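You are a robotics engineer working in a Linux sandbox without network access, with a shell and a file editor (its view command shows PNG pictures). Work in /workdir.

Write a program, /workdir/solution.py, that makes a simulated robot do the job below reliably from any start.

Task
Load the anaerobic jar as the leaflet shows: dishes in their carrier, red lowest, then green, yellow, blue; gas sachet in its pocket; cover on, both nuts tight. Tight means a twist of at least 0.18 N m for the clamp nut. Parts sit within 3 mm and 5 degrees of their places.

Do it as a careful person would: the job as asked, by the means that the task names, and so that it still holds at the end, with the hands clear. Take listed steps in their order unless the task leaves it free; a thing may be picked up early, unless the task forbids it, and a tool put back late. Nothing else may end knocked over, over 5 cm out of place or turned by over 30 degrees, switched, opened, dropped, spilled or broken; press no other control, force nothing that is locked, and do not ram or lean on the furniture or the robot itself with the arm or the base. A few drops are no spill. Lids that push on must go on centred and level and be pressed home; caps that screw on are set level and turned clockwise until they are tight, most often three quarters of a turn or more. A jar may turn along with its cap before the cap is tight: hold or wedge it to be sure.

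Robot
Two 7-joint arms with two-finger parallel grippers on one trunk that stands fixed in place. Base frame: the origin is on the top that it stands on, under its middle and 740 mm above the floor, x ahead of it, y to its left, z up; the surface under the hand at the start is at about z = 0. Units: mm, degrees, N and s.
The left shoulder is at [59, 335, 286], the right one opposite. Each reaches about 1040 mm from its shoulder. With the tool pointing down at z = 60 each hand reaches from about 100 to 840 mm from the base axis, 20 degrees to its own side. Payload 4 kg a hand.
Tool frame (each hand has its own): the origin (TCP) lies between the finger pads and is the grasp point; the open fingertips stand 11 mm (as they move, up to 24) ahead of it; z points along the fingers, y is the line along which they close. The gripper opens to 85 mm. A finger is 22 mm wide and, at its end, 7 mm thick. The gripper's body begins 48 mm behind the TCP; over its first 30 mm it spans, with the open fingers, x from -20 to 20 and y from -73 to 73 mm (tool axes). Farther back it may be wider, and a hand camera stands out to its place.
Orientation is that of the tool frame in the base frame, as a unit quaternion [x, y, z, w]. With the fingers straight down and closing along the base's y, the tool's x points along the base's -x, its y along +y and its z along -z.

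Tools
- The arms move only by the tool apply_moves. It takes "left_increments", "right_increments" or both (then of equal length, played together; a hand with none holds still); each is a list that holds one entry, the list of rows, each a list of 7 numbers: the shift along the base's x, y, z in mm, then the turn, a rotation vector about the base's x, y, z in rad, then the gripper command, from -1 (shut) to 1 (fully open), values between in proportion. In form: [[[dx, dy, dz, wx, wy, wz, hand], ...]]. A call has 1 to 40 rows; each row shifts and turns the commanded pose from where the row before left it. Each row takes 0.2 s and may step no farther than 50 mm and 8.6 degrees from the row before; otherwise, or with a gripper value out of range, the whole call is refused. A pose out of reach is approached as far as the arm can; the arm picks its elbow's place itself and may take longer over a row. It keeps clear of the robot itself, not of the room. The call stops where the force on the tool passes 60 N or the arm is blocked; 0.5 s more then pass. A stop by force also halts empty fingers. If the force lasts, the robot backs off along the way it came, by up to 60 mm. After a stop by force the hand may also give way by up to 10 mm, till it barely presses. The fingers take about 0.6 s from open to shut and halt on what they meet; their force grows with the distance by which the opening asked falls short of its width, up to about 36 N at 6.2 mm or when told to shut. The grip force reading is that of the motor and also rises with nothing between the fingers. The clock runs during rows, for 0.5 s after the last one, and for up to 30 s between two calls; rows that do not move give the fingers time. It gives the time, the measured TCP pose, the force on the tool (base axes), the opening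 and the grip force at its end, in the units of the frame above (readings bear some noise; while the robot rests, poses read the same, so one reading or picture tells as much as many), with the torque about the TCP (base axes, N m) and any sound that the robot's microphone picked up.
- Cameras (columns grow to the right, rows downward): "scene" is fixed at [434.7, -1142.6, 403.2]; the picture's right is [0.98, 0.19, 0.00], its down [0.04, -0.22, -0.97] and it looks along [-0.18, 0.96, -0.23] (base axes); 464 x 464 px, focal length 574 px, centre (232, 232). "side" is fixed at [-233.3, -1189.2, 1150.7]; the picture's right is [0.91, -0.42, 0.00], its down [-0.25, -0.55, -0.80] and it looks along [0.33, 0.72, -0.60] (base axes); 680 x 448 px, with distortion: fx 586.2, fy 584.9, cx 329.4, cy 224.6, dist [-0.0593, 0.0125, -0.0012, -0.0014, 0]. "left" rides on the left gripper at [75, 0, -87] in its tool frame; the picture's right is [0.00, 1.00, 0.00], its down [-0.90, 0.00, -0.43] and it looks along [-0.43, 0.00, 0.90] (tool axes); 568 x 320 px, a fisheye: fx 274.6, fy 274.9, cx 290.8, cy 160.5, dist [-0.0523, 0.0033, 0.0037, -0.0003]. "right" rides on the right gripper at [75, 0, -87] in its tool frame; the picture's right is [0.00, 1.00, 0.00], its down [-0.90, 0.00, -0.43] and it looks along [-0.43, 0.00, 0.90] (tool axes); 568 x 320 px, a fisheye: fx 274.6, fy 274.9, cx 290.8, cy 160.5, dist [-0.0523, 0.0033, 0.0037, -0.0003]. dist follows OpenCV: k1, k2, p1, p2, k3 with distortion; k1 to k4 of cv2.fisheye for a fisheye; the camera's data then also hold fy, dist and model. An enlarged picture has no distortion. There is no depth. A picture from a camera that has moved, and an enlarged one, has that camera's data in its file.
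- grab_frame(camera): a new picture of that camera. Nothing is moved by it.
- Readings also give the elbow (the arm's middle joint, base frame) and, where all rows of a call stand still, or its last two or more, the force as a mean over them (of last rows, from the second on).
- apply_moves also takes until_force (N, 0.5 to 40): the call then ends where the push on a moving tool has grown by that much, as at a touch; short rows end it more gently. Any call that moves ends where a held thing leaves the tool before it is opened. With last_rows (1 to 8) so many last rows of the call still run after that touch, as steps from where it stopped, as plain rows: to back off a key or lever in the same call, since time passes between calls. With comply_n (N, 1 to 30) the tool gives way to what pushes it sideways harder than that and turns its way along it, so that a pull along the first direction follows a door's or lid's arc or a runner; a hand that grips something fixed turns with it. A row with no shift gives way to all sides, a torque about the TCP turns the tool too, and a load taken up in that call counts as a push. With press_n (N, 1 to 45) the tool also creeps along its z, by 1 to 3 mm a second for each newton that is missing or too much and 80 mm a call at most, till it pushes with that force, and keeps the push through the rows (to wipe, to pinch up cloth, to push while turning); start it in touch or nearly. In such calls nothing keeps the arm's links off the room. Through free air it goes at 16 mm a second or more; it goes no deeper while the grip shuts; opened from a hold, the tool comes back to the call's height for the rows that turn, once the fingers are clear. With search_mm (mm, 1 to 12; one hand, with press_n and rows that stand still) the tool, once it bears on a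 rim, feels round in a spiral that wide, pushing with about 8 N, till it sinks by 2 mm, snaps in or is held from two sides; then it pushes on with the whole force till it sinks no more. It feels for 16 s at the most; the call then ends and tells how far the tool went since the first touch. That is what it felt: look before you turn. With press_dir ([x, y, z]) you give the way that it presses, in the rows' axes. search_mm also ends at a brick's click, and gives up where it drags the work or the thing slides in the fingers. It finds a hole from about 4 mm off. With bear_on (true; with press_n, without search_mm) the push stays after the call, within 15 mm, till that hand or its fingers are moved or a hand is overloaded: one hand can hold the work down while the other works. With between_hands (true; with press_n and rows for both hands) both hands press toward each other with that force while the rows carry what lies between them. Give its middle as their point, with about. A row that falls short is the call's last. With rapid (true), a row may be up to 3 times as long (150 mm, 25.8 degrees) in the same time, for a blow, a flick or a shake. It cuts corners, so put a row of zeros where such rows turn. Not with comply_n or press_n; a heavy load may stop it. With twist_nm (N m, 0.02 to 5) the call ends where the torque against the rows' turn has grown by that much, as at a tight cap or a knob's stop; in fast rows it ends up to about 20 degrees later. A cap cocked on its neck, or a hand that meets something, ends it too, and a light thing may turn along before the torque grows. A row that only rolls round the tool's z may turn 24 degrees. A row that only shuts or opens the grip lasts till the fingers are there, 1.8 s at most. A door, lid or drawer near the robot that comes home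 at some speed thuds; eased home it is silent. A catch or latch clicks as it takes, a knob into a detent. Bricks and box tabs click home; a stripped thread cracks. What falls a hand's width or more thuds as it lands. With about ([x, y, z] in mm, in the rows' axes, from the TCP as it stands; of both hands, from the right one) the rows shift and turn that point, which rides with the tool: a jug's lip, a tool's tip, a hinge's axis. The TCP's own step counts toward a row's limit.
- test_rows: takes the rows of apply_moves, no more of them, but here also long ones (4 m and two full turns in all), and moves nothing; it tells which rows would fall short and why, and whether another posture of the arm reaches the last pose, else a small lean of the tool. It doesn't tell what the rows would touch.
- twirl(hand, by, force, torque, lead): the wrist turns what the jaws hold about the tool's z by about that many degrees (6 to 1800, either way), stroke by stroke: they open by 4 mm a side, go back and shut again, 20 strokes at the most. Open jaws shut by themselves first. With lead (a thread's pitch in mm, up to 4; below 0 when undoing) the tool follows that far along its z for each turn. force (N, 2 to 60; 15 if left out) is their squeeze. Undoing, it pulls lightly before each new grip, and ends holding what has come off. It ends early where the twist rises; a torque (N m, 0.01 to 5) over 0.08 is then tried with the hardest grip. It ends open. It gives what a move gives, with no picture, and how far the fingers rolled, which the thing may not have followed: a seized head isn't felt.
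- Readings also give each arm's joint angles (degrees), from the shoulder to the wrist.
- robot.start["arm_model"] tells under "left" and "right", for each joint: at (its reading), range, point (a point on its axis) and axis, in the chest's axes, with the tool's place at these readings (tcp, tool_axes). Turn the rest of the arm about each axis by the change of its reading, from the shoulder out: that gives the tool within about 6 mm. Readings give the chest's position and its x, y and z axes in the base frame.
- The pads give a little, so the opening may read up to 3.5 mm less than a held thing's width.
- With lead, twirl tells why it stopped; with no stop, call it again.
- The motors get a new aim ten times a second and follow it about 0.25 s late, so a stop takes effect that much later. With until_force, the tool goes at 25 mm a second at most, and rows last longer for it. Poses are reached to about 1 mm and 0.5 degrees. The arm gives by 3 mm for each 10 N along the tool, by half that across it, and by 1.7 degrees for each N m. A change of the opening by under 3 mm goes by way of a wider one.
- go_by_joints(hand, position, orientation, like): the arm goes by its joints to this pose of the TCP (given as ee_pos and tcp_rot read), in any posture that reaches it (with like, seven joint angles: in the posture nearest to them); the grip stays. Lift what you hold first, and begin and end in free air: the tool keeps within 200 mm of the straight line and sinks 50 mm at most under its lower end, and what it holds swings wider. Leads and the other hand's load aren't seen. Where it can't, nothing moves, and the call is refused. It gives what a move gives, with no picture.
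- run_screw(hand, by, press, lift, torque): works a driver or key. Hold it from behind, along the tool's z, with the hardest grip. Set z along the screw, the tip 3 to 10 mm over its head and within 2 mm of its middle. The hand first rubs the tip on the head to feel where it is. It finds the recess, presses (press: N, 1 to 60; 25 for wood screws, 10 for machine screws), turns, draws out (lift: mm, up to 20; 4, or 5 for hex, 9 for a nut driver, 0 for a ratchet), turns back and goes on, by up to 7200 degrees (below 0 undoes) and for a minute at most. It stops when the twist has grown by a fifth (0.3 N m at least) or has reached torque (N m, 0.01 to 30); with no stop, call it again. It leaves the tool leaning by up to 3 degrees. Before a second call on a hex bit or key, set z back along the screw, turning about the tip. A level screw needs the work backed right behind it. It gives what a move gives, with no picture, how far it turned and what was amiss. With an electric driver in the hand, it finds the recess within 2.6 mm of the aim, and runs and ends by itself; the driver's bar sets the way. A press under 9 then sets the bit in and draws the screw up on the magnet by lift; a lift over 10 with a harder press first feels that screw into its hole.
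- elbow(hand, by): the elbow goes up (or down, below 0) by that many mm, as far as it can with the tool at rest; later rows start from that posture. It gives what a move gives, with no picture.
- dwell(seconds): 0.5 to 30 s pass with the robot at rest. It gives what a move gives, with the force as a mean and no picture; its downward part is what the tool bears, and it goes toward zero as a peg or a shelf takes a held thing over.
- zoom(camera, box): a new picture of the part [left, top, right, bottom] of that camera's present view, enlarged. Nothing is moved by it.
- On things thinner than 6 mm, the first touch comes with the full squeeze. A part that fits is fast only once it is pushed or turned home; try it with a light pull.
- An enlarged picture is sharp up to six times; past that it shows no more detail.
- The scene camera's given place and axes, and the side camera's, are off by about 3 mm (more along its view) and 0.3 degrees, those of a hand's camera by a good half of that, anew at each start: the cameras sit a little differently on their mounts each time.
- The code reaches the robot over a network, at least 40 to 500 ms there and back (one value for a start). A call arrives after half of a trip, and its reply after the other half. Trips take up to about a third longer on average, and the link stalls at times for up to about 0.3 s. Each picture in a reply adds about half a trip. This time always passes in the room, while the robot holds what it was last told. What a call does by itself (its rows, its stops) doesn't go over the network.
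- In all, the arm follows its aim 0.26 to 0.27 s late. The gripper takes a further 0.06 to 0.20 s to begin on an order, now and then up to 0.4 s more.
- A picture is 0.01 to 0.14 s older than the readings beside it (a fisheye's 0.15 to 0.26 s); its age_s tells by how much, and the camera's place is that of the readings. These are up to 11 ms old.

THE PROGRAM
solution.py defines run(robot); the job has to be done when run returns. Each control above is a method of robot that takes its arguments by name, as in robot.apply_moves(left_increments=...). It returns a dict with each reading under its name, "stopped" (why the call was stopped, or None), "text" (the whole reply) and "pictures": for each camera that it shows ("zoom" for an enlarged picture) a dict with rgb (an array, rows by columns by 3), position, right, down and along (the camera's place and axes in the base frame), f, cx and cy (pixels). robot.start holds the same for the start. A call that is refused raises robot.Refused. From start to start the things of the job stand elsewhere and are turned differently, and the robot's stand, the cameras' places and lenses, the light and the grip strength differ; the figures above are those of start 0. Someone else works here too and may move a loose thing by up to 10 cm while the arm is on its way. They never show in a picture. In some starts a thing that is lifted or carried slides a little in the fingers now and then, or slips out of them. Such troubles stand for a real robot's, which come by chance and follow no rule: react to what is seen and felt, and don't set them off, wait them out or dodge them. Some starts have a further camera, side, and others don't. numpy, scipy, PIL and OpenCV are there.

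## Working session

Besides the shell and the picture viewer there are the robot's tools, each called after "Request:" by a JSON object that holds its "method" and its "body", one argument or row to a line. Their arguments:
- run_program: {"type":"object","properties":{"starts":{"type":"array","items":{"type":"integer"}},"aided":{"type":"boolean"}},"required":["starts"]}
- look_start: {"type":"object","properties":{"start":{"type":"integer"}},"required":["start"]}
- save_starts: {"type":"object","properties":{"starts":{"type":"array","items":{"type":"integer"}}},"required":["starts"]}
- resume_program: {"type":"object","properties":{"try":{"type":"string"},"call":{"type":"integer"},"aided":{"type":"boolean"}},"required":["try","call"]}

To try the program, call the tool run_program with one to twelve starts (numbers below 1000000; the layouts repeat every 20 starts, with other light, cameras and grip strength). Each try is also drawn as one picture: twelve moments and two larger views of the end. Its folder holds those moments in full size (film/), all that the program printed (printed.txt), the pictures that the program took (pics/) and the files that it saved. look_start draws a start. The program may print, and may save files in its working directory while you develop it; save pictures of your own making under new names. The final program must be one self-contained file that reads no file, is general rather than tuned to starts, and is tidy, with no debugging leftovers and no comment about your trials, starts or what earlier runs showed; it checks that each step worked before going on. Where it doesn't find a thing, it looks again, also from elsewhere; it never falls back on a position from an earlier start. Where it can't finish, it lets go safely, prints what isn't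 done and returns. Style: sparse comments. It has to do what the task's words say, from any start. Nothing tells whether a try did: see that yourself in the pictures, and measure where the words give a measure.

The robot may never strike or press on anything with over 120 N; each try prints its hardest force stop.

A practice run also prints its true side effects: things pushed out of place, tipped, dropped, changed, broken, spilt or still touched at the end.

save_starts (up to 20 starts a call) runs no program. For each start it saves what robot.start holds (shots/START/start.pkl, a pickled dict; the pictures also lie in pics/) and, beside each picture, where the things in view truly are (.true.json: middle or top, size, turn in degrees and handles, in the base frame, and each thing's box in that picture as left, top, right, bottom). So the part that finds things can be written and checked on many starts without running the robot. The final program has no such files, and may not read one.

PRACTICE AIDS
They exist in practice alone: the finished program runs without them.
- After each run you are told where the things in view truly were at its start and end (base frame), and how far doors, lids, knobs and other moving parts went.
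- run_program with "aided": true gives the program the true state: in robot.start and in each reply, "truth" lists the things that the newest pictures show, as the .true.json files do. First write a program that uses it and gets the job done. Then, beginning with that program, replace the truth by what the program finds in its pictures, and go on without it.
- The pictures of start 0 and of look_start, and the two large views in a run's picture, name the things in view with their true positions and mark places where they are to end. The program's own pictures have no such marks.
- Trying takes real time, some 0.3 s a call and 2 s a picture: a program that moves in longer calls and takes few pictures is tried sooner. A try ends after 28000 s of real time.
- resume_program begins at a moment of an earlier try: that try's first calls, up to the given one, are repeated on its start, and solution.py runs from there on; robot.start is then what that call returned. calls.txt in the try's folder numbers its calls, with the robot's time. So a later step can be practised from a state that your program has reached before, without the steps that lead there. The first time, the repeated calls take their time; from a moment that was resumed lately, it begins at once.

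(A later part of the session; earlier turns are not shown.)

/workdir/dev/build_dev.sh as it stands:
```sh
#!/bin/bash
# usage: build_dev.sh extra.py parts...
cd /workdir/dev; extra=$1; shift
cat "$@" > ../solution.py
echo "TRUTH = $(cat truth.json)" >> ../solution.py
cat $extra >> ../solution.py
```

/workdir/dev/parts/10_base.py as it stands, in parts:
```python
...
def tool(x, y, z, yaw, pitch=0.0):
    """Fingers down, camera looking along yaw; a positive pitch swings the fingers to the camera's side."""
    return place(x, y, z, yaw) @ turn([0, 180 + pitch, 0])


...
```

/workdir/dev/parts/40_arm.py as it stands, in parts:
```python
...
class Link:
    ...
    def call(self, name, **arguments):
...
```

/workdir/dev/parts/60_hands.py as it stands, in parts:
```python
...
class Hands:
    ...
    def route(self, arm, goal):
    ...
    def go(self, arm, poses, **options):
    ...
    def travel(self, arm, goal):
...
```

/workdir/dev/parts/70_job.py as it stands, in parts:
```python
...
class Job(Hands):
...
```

```bash
cd /workdir/runs/012_*; cat log.txt | cut -c1-260 | awk 'NR<32 || /STOP|back|shut|twirl|open/ || NR%1==0' | head -90
```

```text
[0 753s] start [429.5, -19.4, 167.2, 53.12, 1.18] q7 -146.5 38.7 [0.1, -0.1, -0.7] [0.0, -0.02, -0.03] {}
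[1 756s] elbow [429.5, -19.5, 167.1, 53.12, 1.18] q7 -161.3 38.7 [-0.6, -0.5, -0.1] [0.0, 0.01, -0.02] {}
[ 209.6 -170.9  646.1] (array([ 222.82210108, -190.60529386,  647.92330066]), array([423.13065276, -19.22307186, 476.53436255]), np.float64(92.39920388115458), np.float64(56.111694472989846), np.float64(-167.92420298833844))
[2 756s] down [430.0, -17.8, 164.9, 53.08, 0.32] q7 -160.4 38.7 [0.4, -0.1, 0.3] [0.01, 0.0, 0.01] {"right joints allow a turn about the tool's z of": [60.0, -360.0]}
[3 759s] back [429.9, -18.2, 164.3, -7.0, 0.11] q7 -175.5 38.7 [0.5, -0.7, -0.5] [0.0, 0.01, -0.02] {"right joints allow a turn about the tool's z of": [0.0, -360.0]}
[4 760s] shut [429.9, -18.5, 164.6, -7.0, 0.26] q7 -175.5 23.9 [-0.2, 0.0, 0.2] [0.01, -0.03, -0.02] {'right_mean force': [0.3, -0.34, -0.07], "right joints allow a turn about the tool's z of": [0.0, -360.0]}
[5 763s] turned [430.2, -19.0, 164.7, -15.17, 0.41] q7 -175.4 23.9 [2.3, 2.5, 0.5] [-0.03, -0.05, 0.03] {"right joints allow a turn about the tool's z of": [0.0, -360.0]}
[8 769s] back [429.6, -18.5, 164.1, -165.52, 0.16] q7 -37.3 35.3 [0.5, 0.5, 0.2] [0.02, -0.02, -0.04] {"right joints allow a turn about the tool's z of": [200.0, -250.0]}
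[9 770s] shut [429.3, -18.9, 164.1, -165.64, 0.16] q7 -37.4 25.7 [0.5, -2.2, 1.8] [0.0, 0.0, -0.02] {'right_mean force': [0.26, -0.96, 0.98], "right joints allow a turn about the tool's z of": [200.0, -250.0]}
[10 774s] turned [430.7, -17.4, 165.1, -15.06, 0.47] q7 -175.5 25.7 [5.7, 1.8, 0.7] [-0.06, -0.13, 0.03] {"right joints allow a turn about the tool's z of": [0.0, -360.0]}
[13 781s] back [429.2, -17.9, 163.7, -165.64, 0.26] q7 -37.1 34.8 [0.4, 0.2, -0.4] [-0.03, -0.04, 0.02] {"right joints allow a turn about the tool's z of": [200.0, -250.0]}
[14 782s] shut [429.1, -17.2, 163.9, -165.63, 0.62] q7 -37.1 25.7 [0.0, 2.8, 0.3] [0.05, -0.02, -0.02] {'right_mean force': [-0.02, 1.57, -0.08], "right joints allow a turn about the tool's z of": [200.0, -250.0]}
[15 786s] turned [431.1, -18.2, 164.5, -15.29, 0.58] q7 -175.7 25.7 [5.8, 1.4, 1.4] [0.02, -0.05, 0.01] {"right joints allow a turn about the tool's z of": [0.0, -360.0]}
[18 793s] back [429.2, -18.3, 163.3, -165.52, 0.32] q7 -37.1 35.5 [-0.5, -0.8, -1.0] [0.0, 0.0, -0.01] {"right joints allow a turn about the tool's z of": [200.0, -250.0]}
[19 794s] shut [429.1, -18.0, 163.1, -165.41, 0.32] q7 -37.0 24.3 [1.1, 0.3, 0.3] [0.03, 0.03, 0.01] {'right_mean force': [0.06, 0.62, 0.32], "right joints allow a turn about the tool's z of": [200.0, -250.0]}
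[20 798s] turned [430.1, -18.2, 164.2, -15.29, 0.57] q7 -175.6 24.3 [5.7, 0.8, 0.7] [0.03, -0.15, 0.01] {"right joints allow a turn about the tool's z of": [0.0, -360.0]}
[23 805s] back [429.8, -18.0, 161.6, -165.41, 0.26] q7 -36.8 34.9 [-0.2, 0.5, -0.2] [0.01, 0.01, 0.0] {"right joints allow a turn about the tool's z of": [200.0, -250.0]}
[24 806s] shut [429.4, -17.4, 161.6, -165.41, 0.36] q7 -36.8 25.7 [1.9, 2.1, -0.4] [0.03, -0.11, 0.03] {'right_mean force': [0.68, 1.27, 0.05], "right joints allow a turn about the tool's z of": [200.0, -250.0]}
[25 810s] turned [429.7, -18.2, 162.2, -15.29, 0.34] q7 -175.5 25.7 [5.0, 1.0, 0.4] [0.0, -0.15, 0.01] {"right joints allow a turn about the tool's z of": [0.0, -360.0]}
[28 816s] back [429.4, -18.4, 161.2, -165.52, 0.47] q7 -36.8 35.5 [-0.3, 0.1, -0.5] [0.01, 0.02, 0.01] {"right joints allow a turn about the tool's z of": [200.0, -250.0]}
[29 818s] shut [429.6, -17.6, 161.7, -165.52, 0.36] q7 -36.8 25.8 [2.2, 1.6, 0.1] [0.09, 0.0, 0.0] {'right_mean force': [1.0, 0.97, -0.07], "right joints allow a turn about the tool's z of": [200.0, -250.0]}
[30 819s]   step [429.7, -18.1, 161.7, 179.54, 0.49] q7 -49.4 25.8 [2.1, -1.1, -0.1] [0.03, -0.04, 0.04] {'right_mean force': [2.35, -0.29, 0.11], "right joints allow a turn about the tool's z of": [190.0, -270.0]}
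[31 821s]   step [429.7, -18.3, 161.7, 164.6, 0.41] q7 -62.0 25.8 [3.0, 1.5, -1.0] [-0.09, -0.04, -0.04] {'right_mean force': [2.88, 1.29, 0.12], "right joints allow a turn about the tool's z of": [170.0, -280.0]}
[32 823s]   step [429.2, -18.3, 162.0, 149.73, 0.26] q7 -75.0 25.8 [3.3, -0.4, -0.2] [-0.07, -0.02, 0.05] {'right_mean force': [4.14, 0.46, -0.24], "right joints allow a turn about the tool's z of": [160.0, -300.0]}
[33 825s]   step [429.8, -18.6, 161.6, 134.61, 0.16] q7 -87.7 25.8 [3.7, 0.0, -0.4] [-0.06, 0.0, 0.02] {'right_mean force': [2.88, -0.43, 0.18], "right joints allow a turn about the tool's z of": [140.0, -310.0]}
[34 827s]   step [429.5, -18.4, 162.0, 119.74, 0.11] q7 -100.5 25.8 [3.5, 0.6, 0.8] [-0.05, -0.02, -0.07] {'right_mean force': [3.21, -0.15, -0.21], "right joints allow a turn about the tool's z of": [130.0, -330.0]}
[35 828s]   step [429.7, -18.3, 161.8, 104.54, 0.11] q7 -113.5 25.8 [3.8, 0.7, 0.7] [-0.06, 0.02, 0.03] {'right_mean force': [3.4, 0.48, 0.12], "right joints allow a turn about the tool's z of": [110.0, -340.0]}
[36 830s]   step [429.4, -18.3, 162.1, 89.68, 0.26] q7 -126.3 25.8 [4.0, 0.6, -0.4] [0.0, 0.02, 0.04] {'right_mean force': [3.66, -0.13, 0.17], "right joints allow a turn about the tool's z of": [100.0, -360.0]}
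[37 832s]   step [429.6, -18.2, 162.0, 74.72, 0.23] q7 -139.1 25.8 [3.8, -0.2, 0.7] [0.0, 0.11, 0.05] {'right_mean force': [3.56, -0.31, 0.3], "right joints allow a turn about the tool's z of": [80.0, -360.0]}
[38 834s]   step [430.2, -18.4, 161.6, 59.75, 0.34] q7 -151.8 25.8 [3.1, 0.0, -0.4] [-0.02, -0.01, 0.1] {'right_mean force': [3.84, -0.46, -0.12], "right joints allow a turn about the tool's z of": [70.0, -360.0]}
[39 836s]   step [429.6, -19.1, 161.4, 44.56, 0.62] q7 -166.0 24.1 [3.1, -1.0, -0.3] [-0.07, -0.01, 0.11] {'right_mean force': [2.66, -0.99, 0.19], "right joints allow a turn about the tool's z of": [50.0, -360.0]}
[40 838s]   step [429.4, -19.2, 161.3, 29.66, 0.58] q7 -173.1 24.1 [3.2, -1.2, -0.6] [0.02, 0.01, 0.15] {'right_mean force': [2.73, -1.95, 0.12], "right joints allow a turn about the tool's z of": [40.0, -360.0]}
[41 840s]   step [429.1, -20.1, 161.3, 14.82, 0.51] q7 -175.2 24.1 [1.5, -3.3, 1.6] [-0.06, 0.01, 0.24] {'right_mean force': [0.78, -3.77, 0.76], "right joints allow a turn about the tool's z of": [20.0, -360.0]}
[42 842s]   step [427.3, -20.8, 161.9, -0.12, 0.83] q7 -175.3 24.1 [-2.2, -6.0, -0.1] [-0.26, 0.13, 0.4] {'right_mean force': [-2.2, -5.82, 2.07], "right joints allow a turn about the tool's z of": [10.0, -360.0]}
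[43 844s] open [426.8, -20.9, 161.7, 0.23, 0.58] q7 -174.9 36.2 [-0.1, -0.2, 0.4] [0.0, 0.0, 0.0] {'right_mean force': [-0.38, -1.01, 0.32], "right joints allow a turn about the tool's z of": [10.0, -360.0]}
[44 865s]    STOP twirl the twist at the wrist rose to the torque asked for
[44 865s] twirl [427.5, -22.3, 161.2, 177.25, 0.49] q7 -25.0 36.8 [-0.4, -0.6, 0.4] [0.01, 0.01, -0.01] {'right_mean force': [-0.09, -0.3, 0.28]}
force: [-0.09, -0.3, 0.28]
right_wrist_torque: [0.01, 0.01, -0.01]
right_width: 36.8
right_grasp_force: 0.0
right_joint angles: [61.1, 33.6, 32.7, 93.5, -19.9, 58.9, -25.0]
right_elbow: [180.6, -122.9, 634.5]
chest position: [-0.1, -0.0, 285.8]
chest axes: [[1.0, 0.0, 0.0], [0.0, 1.0, 0.0], [0.0, 0.0, 1.0]]
fingers rolled: 1.0
strokes: 2
stopped: the twist at the wrist rose to the torque asked for
```

```bash
cd /workdir/dev; cat > collect2.py <<'EOF'
def run(robot):
    import sys,traceback
    sys.stdout=open('log.txt','w',buffering=1); np.set_printoptions(suppress=True,linewidth=200)
    job=Job(robot)
    try:
        for arm in job.arms[::-1]: job.go(arm,job.route(arm,arm.rest),pause=1)
        for arm in job.arms:
            o=arm.outward
            for pose in (None,tool(340,230*o,350,180),tool(390,130*o,350,-110*o)):
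                if pose is not None: job.travel(arm,pose)
                job.link.call('grab_frame',camera=arm.side)
    except Exception: traceback.print_exc(file=sys.stdout)
EOF
cat devrun.py collect2.py > /tmp/x.py; ./build_dev.sh /tmp/x.py parts/*.py
```

```text
(no output)
```

Request:
{"method": "run_program", "body": {
  "starts": [20,21,22,23,25,26,27,32,33,34]
}}

```text
start 20: the program ran to its end; ended at 35 s after 20 calls; force stops 0; side effects: none; picture: runs/013_start20/film.png
truly, at the start (base frame, mm): anaerobic jar middle [371.0, 59.0, 69.0], turned 155.0 degrees; dish carrier middle [332.0, 256.0, 50.0], turned -156.0 degrees; culture dish middle [179.0, 298.0, 8.0], turned -133.0 degrees; culture dish middle [314.0, 355.0, 8.0], turned -22.0 degrees; culture dish middle [216.0, 447.0, 8.0], turned 126.0 degrees; culture dish middle [129.0, 10.0, 8.0], turned -147.0 degrees; gas sachet middle [197.0, -218.0, 53.0], turned -112.0 degrees; jar cover middle [389.0, -190.0, 18.0], turned -58.0 degrees; clamp nut middle [251.0, 247.0, 9.0], turned -98.0 degrees; clamp nut middle [140.0, 117.0, 9.0], turned 98.0 degrees; jar leaflet middle [645.0, 28.0, 133.0], turned -82.0 degrees
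truly, at the end (base frame, mm): anaerobic jar middle [371.0, 59.0, 69.0], turned 155.0 degrees; dish carrier middle [332.0, 256.0, 50.0], turned -156.0 degrees; culture dish middle [179.0, 298.0, 8.0], turned -133.0 degrees; culture dish middle [314.0, 355.0, 8.0], turned -22.0 degrees; culture dish middle [216.0, 447.0, 8.0], turned 126.0 degrees; culture dish middle [129.0, 10.0, 8.0], turned -147.0 degrees; gas sachet middle [197.0, -218.0, 53.0], turned -112.0 degrees; jar cover middle [389.0, -190.0, 18.0], turned -58.0 degrees; clamp nut middle [251.0, 247.0, 9.0], turned -98.0 degrees; clamp nut middle [140.0, 117.0, 9.0], turned 98.0 degrees; jar leaflet middle [645.0, 28.0, 133.0], turned -82.0 degrees; sachet stand middle [197.0, -218.0, 15.0], turned -112.0 degrees; float bell middle [320.0, -410.0, 18.0], turned -90.0 degrees

start 21: the program ran to its end; ended at 4 s after 8 calls; force stops 0; side effects: none; picture: runs/013_start21/film.png
truly, at the start (base frame, mm): anaerobic jar middle [367.0, 107.0, 69.0], turned 70.0 degrees; dish carrier middle [327.0, 389.0, 50.0], turned -15.0 degrees; culture dish middle [187.0, 264.0, 8.0], turned -46.0 degrees; culture dish middle [474.0, 337.0, 8.0], turned -156.0 degrees; culture dish middle [172.0, 142.0, 8.0], turned 13.0 degrees; culture dish middle [190.0, -61.0, 8.0], turned -26.0 degrees; gas sachet middle [234.0, -192.0, 53.0], turned -91.0 degrees; jar cover middle [447.0, -190.0, 18.0], turned -105.0 degrees; clamp nut middle [533.0, 51.0, 9.0], turned -125.0 degrees; clamp nut middle [352.0, 295.0, 9.0], turned 75.0 degrees; jar leaflet middle [692.0, 109.0, 133.0], turned -86.0 degrees; sachet stand middle [234.0, -192.0, 15.0], turned -91.0 degrees; float bell middle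 [370.0, -360.0, 18.0], turned -90.0 degrees
truly, at the end (base frame, mm): anaerobic jar middle [367.0, 107.0, 69.0], turned 70.0 degrees; dish carrier middle [327.0, 389.0, 50.0], turned -15.0 degrees; culture dish middle [187.0, 264.0, 8.0], turned -46.0 degrees; culture dish middle [474.0, 337.0, 8.0], turned -156.0 degrees; culture dish middle [172.0, 142.0, 8.0], turned 13.0 degrees; culture dish middle [190.0, -61.0, 8.0], turned -26.0 degrees; gas sachet middle [234.0, -192.0, 53.0], turned -91.0 degrees; jar cover middle [447.0, -190.0, 18.0], turned -105.0 degrees; clamp nut middle [533.0, 51.0, 9.0], turned -125.0 degrees; clamp nut middle [352.0, 295.0, 9.0], turned 75.0 degrees; float bell middle [370.0, -360.0, 18.0], turned -90.0 degrees; silicone bung middle [290.0, -440.0, 16.0], turned -90.0 degrees; sachet stand middle [234.0, -192.0, 15.0], turned -91.0 degrees; jar leaflet middle [692.0, 109.0, 133.0], turned -86.0 degrees; fermentation flask middle [340.0, -600.0, 83.0], turned -90.0 degrees

start 22: the program ran to its end; ended at 29 s after 20 calls; force stops 0; side effects: none; picture: runs/013_start22/film.png
truly, at the start (base frame, mm): anaerobic jar middle [381.0, -76.0, 69.0], turned 176.0 degrees; dish carrier middle [79.0, 151.0, 50.0], turned 147.0 degrees; culture dish middle [128.0, 18.0, 8.0], turned 98.0 degrees; culture dish middle [165.0, -124.0, 8.0], turned 162.0 degrees; culture dish middle [307.0, 241.0, 8.0], turned -67.0 degrees; culture dish middle [82.0, -218.0, 8.0], turned 55.0 degrees; gas sachet middle [246.0, -272.0, 53.0], turned -75.0 degrees; jar cover middle [391.0, -283.0, 18.0], turned -98.0 degrees; clamp nut middle [167.0, -216.0, 9.0], turned 100.0 degrees; clamp nut middle [365.0, 140.0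, 9.0], turned -137.0 degrees; jar leaflet middle [639.0, -40.0, 133.0], turned -94.0 degrees; sachet stand middle [246.0, -272.0, 15.0], turned -75.0 degrees; float bell middle [320.0, -510.0, 18.0], turned -90.0 degrees
truly, at the end (base frame, mm): anaerobic jar middle [381.0, -76.0, 69.0], turned 176.0 degrees; dish carrier middle [79.0, 151.0, 50.0], turned 147.0 degrees; culture dish middle [128.0, 18.0, 8.0], turned 98.0 degrees; culture dish middle [165.0, -124.0, 8.0], turned 162.0 degrees; culture dish middle [307.0, 241.0, 8.0], turned -67.0 degrees; culture dish middle [82.0, -218.0, 8.0], turned 55.0 degrees; gas sachet middle [246.0, -272.0, 53.0], turned -75.0 degrees; jar cover middle [391.0, -283.0, 18.0], turned -98.0 degrees; clamp nut middle [167.0, -216.0, 9.0], turned 100.0 degrees; clamp nut middle [365.0, 140.0, 9.0], turned -137.0 degrees; jar leaflet middle [639.0, -40.0, 133.0], turned -94.0 degrees; sachet stand middle [246.0, -272.0, 15.0], turned -75.0 degrees

start 23: the program ran to its end; ended at 32 s after 20 calls; force stops 0; side effects: none; picture: runs/013_start23/film.png
truly, at the start (base frame, mm): anaerobic jar middle [348.0, -30.0, 69.0], turned -172.0 degrees; dish carrier middle [135.0, -27.0, 50.0], turned 130.0 degrees; culture dish middle [374.0, 326.0, 8.0], turned -109.0 degrees; culture dish middle [264.0, 164.0, 8.0], turned -3.0 degrees; culture dish middle [25.0, 175.0, 8.0], turned 38.0 degrees; culture dish middle [211.0, -234.0, 8.0], turned -66.0 degrees; gas sachet middle [167.0, -338.0, 53.0], turned -95.0 degrees; jar cover middle [378.0, -325.0, 18.0], turned -56.0 degrees; clamp nut middle [307.0, 102.0, 9.0], turned -165.0 degrees; clamp nut middle [154.0, 71.0, 9.0], turned 120.0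 degrees; jar leaflet middle [648.0, -134.0, 133.0], turned -91.0 degrees
truly, at the end (base frame, mm): anaerobic jar middle [348.0, -30.0, 69.0], turned -172.0 degrees; dish carrier middle [135.0, -27.0, 50.0], turned 130.0 degrees; culture dish middle [374.0, 326.0, 8.0], turned -109.0 degrees; culture dish middle [264.0, 164.0, 8.0], turned -3.0 degrees; culture dish middle [25.0, 175.0, 8.0], turned 38.0 degrees; culture dish middle [211.0, -234.0, 8.0], turned -66.0 degrees; gas sachet middle [167.0, -338.0, 53.0], turned -95.0 degrees; jar cover middle [378.0, -325.0, 18.0], turned -56.0 degrees; clamp nut middle [307.0, 102.0, 9.0], turned -165.0 degrees; clamp nut middle [154.0, 71.0, 9.0], turned 120.0 degrees; jar leaflet middle [648.0, -134.0, 133.0], turned -91.0 degrees

start 25: the program ran to its end; ended at 32 s after 20 calls; force stops 0; side effects: none; picture: runs/013_start25/film.png
truly, at the start (base frame, mm): anaerobic jar middle [349.0, 13.0, 69.0], turned -84.0 degrees; dish carrier middle [163.0, 176.0, 50.0], turned 143.0 degrees; culture dish middle [202.0, 317.0, 8.0], turned 160.0 degrees; culture dish middle [491.0, 144.0, 8.0], turned 72.0 degrees; culture dish middle [179.0, 18.0, 8.0], turned -155.0 degrees; culture dish middle [289.0, -203.0, 8.0], turned -100.0 degrees; gas sachet middle [251.0, -308.0, 53.0], turned -118.0 degrees; jar cover middle [449.0, -294.0, 18.0], turned -84.0 degrees; clamp nut middle [271.0, 170.0, 9.0], turned -96.0 degrees; clamp nut middle [94.0, 9.0, 9.0], turned -84.0 degrees; jar leaflet middle [707.0, -26.0, 133.0], turned -96.0 degrees; sachet stand middle [251.0, -308.0, 15.0], turned -118.0 degrees; float bell middle [370.0, -460.0, 18.0], turned -90.0 degrees
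truly, at the end (base frame, mm): anaerobic jar middle [349.0, 13.0, 69.0], turned -84.0 degrees; dish carrier middle [163.0, 176.0, 50.0], turned 143.0 degrees; culture dish middle [202.0, 317.0, 8.0], turned 160.0 degrees; culture dish middle [491.0, 144.0, 8.0], turned 72.0 degrees; culture dish middle [179.0, 18.0, 8.0], turned -155.0 degrees; culture dish middle [289.0, -203.0, 8.0], turned -100.0 degrees; gas sachet middle [251.0, -308.0, 53.0], turned -118.0 degrees; jar cover middle [449.0, -294.0, 18.0], turned -84.0 degrees; clamp nut middle [271.0, 170.0, 9.0], turned -96.0 degrees; clamp nut middle [94.0, 9.0, 9.0], turned -84.0 degrees; sachet stand middle [251.0, -308.0, 15.0], turned -118.0 degrees; jar leaflet middle [707.0, -26.0, 133.0], turned -96.0 degrees

start 26: the program ran to its end; ended at 31 s after 20 calls; force stops 0; side effects: none; picture: runs/013_start26/film.png
truly, at the start (base frame, mm): anaerobic jar middle [436.0, 204.0, 69.0], turned -51.0 degrees; dish carrier middle [264.0, 359.0, 50.0], turned 11.0 degrees; culture dish middle [151.0, 437.0, 8.0], turned 20.0 degrees; culture dish middle [433.0, 425.0, 8.0], turned -145.0 degrees; culture dish middle [134.0, 233.0, 8.0], turned -165.0 degrees; culture dish middle [186.0, 45.0, 8.0], turned 10.0 degrees; gas sachet middle [290.0, -204.0, 53.0], turned -93.0 degrees; jar cover middle [448.0, -175.0, 18.0], turned -176.0 degrees; clamp nut middle [176.0, -31.0, 9.0], turned 61.0 degrees; clamp nut middle [458.0, 5.0, 9.0], turned 52.0 degrees; sachet stand middle [290.0, -204.0, 15.0], turned -93.0 degrees; jar leaflet middle [703.0, 42.0, 133.0], turned -91.0 degrees
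truly, at the end (base frame, mm): anaerobic jar middle [436.0, 204.0, 69.0], turned -51.0 degrees; dish carrier middle [264.0, 359.0, 50.0], turned 11.0 degrees; culture dish middle [151.0, 437.0, 8.0], turned 20.0 degrees; culture dish middle [433.0, 425.0, 8.0], turned -145.0 degrees; culture dish middle [134.0, 233.0, 8.0], turned -165.0 degrees; culture dish middle [186.0, 45.0, 8.0], turned 10.0 degrees; gas sachet middle [290.0, -204.0, 53.0], turned -93.0 degrees; jar cover middle [448.0, -175.0, 18.0], turned -176.0 degrees; clamp nut middle [176.0, -31.0, 9.0], turned 61.0 degrees; clamp nut middle [458.0, 5.0, 9.0], turned 52.0 degrees; sachet stand middle [290.0, -204.0, 15.0], turned -93.0 degrees; float bell middle [370.0, -360.0, 18.0], turned -90.0 degrees; jar leaflet middle [703.0, 42.0, 133.0], turned -91.0 degrees

start 27: the program ran to its end; ended at 32 s after 20 calls; force stops 0; side effects: none; picture: runs/013_start27/film.png
truly, at the start (base frame, mm): anaerobic jar middle [360.0, 50.0, 69.0], turned -90.0 degrees; dish carrier middle [431.0, 220.0, 50.0], turned 3.0 degrees; culture dish middle [275.0, 277.0, 8.0], turned 104.0 degrees; culture dish middle [58.0, 125.0, 8.0], turned -154.0 degrees; culture dish middle [533.0, 133.0, 8.0], turned 176.0 degrees; culture dish middle [201.0, -67.0, 8.0], turned -167.0 degrees; gas sachet middle [201.0, -202.0, 53.0], turned -115.0 degrees; jar cover middle [429.0, -189.0, 18.0], turned -62.0 degrees; clamp nut middle [200.0, 74.0, 9.0], turned 85.0 degrees; clamp nut middle [215.0, 345.0, 9.0], turned 88.0 degrees; jar leaflet middle [694.0, -72.0, 133.0], turned -85.0 degrees; sachet stand middle [201.0, -202.0, 15.0], turned -115.0 degrees; float bell middle [370.0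, -410.0, 18.0], turned -90.0 degrees
truly, at the end (base frame, mm): anaerobic jar middle [360.0, 50.0, 69.0], turned -90.0 degrees; dish carrier middle [431.0, 220.0, 50.0], turned 3.0 degrees; culture dish middle [275.0, 277.0, 8.0], turned 104.0 degrees; culture dish middle [58.0, 125.0, 8.0], turned -154.0 degrees; culture dish middle [533.0, 133.0, 8.0], turned 176.0 degrees; culture dish middle [201.0, -67.0, 8.0], turned -167.0 degrees; gas sachet middle [201.0, -202.0, 53.0], turned -115.0 degrees; jar cover middle [429.0, -189.0, 18.0], turned -62.0 degrees; clamp nut middle [200.0, 74.0, 9.0], turned 85.0 degrees; clamp nut middle [215.0, 345.0, 9.0], turned 88.0 degrees; sachet stand middle [201.0, -202.0, 15.0], turned -115.0 degrees; jar leaflet middle [694.0, -72.0, 133.0], turned -85.0 degrees; float bell middle [370.0, -410.0, 18.0], turned -90.0 degrees

start 32: the program ran to its end; ended at 28 s after 20 calls; force stops 0; side effects: none; picture: runs/013_start32/film.png
truly, at the start (base frame, mm): anaerobic jar middle [318.0, -47.0, 69.0], turned 24.0 degrees; dish carrier middle [519.0, 88.0, 50.0], turned 18.0 degrees; culture dish middle [328.0, 190.0, 8.0], turned 77.0 degrees; culture dish middle [255.0, 325.0, 8.0], turned -14.0 degrees; culture dish middle [239.0, 111.0, 8.0], turned 176.0 degrees; culture dish middle [127.0, 14.0, 8.0], turned -37.0 degrees; gas sachet middle [235.0, -256.0, 53.0], turned -113.0 degrees; jar cover middle [450.0, -289.0, 18.0], turned 84.0 degrees; clamp nut middle [471.0, -140.0, 9.0], turned -102.0 degrees; clamp nut middle [470.0, -4.0, 9.0], turned -45.0 degrees; jar leaflet middle [692.0, -7.0, 133.0], turned -95.0 degrees; float bell middle [370.0, -460.0, 18.0], turned -90.0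 degrees; sachet stand middle [235.0, -256.0, 15.0], turned -113.0 degrees; airlock leaflet middle [669.0, -570.0, 133.0], turned -90.0 degrees
truly, at the end (base frame, mm): anaerobic jar middle [318.0, -47.0, 69.0], turned 24.0 degrees; dish carrier middle [519.0, 88.0, 50.0], turned 18.0 degrees; culture dish middle [328.0, 190.0, 8.0], turned 77.0 degrees; culture dish middle [255.0, 325.0, 8.0], turned -14.0 degrees; culture dish middle [239.0, 111.0, 8.0], turned 176.0 degrees; culture dish middle [127.0, 14.0, 8.0], turned -37.0 degrees; gas sachet middle [235.0, -256.0, 53.0], turned -113.0 degrees; jar cover middle [450.0, -289.0, 18.0], turned 84.0 degrees; clamp nut middle [471.0, -140.0, 9.0], turned -102.0 degrees; clamp nut middle [470.0, -4.0, 9.0], turned -45.0 degrees; sachet stand middle [235.0, -256.0, 15.0], turned -113.0 degrees; jar leaflet middle [692.0, -7.0, 133.0], turned -95.0 degrees

start 33: the program ran to its end; ended at 36 s after 20 calls; force stops 0; side effects: none; picture: runs/013_start33/film.png
truly, at the start (base frame, mm): anaerobic jar middle [321.0, 37.0, 69.0], turned -89.0 degrees; dish carrier middle [393.0, 210.0, 50.0], turned 51.0 degrees; culture dish middle [267.0, 226.0, 8.0], turned 38.0 degrees; culture dish middle [260.0, 458.0, 8.0], turned 111.0 degrees; culture dish middle [157.0, 286.0, 8.0], turned -176.0 degrees; culture dish middle [223.0, -151.0, 8.0], turned 96.0 degrees; gas sachet middle [250.0, -275.0, 53.0], turned -103.0 degrees; jar cover middle [402.0, -211.0, 18.0], turned -69.0 degrees; clamp nut middle [206.0, -20.0, 9.0], turned 15.0 degrees; clamp nut middle [130.0, -28.0, 9.0], turned 163.0 degrees; jar leaflet middle [636.0, -54.0, 133.0], turned -90.0 degrees; sachet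 stand middle [250.0, -275.0, 15.0], turned -103.0 degrees
truly, at the end (base frame, mm): anaerobic jar middle [321.0, 37.0, 69.0], turned -89.0 degrees; dish carrier middle [393.0, 210.0, 50.0], turned 51.0 degrees; culture dish middle [267.0, 226.0, 8.0], turned 38.0 degrees; culture dish middle [260.0, 458.0, 8.0], turned 111.0 degrees; culture dish middle [157.0, 286.0, 8.0], turned -176.0 degrees; culture dish middle [223.0, -151.0, 8.0], turned 96.0 degrees; gas sachet middle [250.0, -275.0, 53.0], turned -103.0 degrees; jar cover middle [402.0, -211.0, 18.0], turned -69.0 degrees; clamp nut middle [206.0, -20.0, 9.0], turned 15.0 degrees; clamp nut middle [130.0, -28.0, 9.0], turned 163.0 degrees; jar leaflet middle [636.0, -54.0, 133.0], turned -90.0 degrees; sachet stand middle [250.0, -275.0, 15.0], turned -103.0 degrees; float bell middle [320.0, -410.0, 18.0], turned -90.0 degrees

start 34: the program ran to its end; ended at 6 s after 8 calls; force stops 0; side effects: none; picture: runs/013_start34/film.png
truly, at the start (base frame, mm): anaerobic jar middle [425.0, 134.0, 69.0], turned -89.0 degrees; dish carrier middle [210.0, 377.0, 50.0], turned -37.0 degrees; culture dish middle [464.0, 342.0, 8.0], turned 102.0 degrees; culture dish middle [326.0, 336.0, 8.0], turned -19.0 degrees; culture dish middle [594.0, 514.0, 8.0], turned 52.0 degrees; culture dish middle [34.0, 158.0, 8.0], turned -38.0 degrees; gas sachet middle [146.0, 197.0, 53.0], turned -107.0 degrees; jar cover middle [228.0, -81.0, 18.0], turned -126.0 degrees; clamp nut middle [195.0, 141.0, 9.0], turned -117.0 degrees; clamp nut middle [274.0, 191.0, 9.0], turned 128.0 degrees; jar leaflet middle [575.0, -116.0, 133.0], turned -128.0 degrees; sachet stand middle [146.0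, 197.0, 15.0], turned -107.0 degrees
truly, at the end (base frame, mm): anaerobic jar middle [425.0, 134.0, 69.0], turned -89.0 degrees; dish carrier middle [210.0, 377.0, 50.0], turned -37.0 degrees; culture dish middle [464.0, 342.0, 8.0], turned 102.0 degrees; culture dish middle [326.0, 336.0, 8.0], turned -19.0 degrees; culture dish middle [594.0, 514.0, 8.0], turned 52.0 degrees; culture dish middle [34.0, 158.0, 8.0], turned -38.0 degrees; gas sachet middle [146.0, 197.0, 53.0], turned -107.0 degrees; jar cover middle [228.0, -81.0, 18.0], turned -126.0 degrees; clamp nut middle [195.0, 141.0, 9.0], turned -117.0 degrees; clamp nut middle [274.0, 191.0, 9.0], turned 128.0 degrees; airlock leaflet middle [211.0, -452.0, 133.0], turned -135.0 degrees; sachet stand middle [146.0, 197.0, 15.0], turned -107.0 degrees
```

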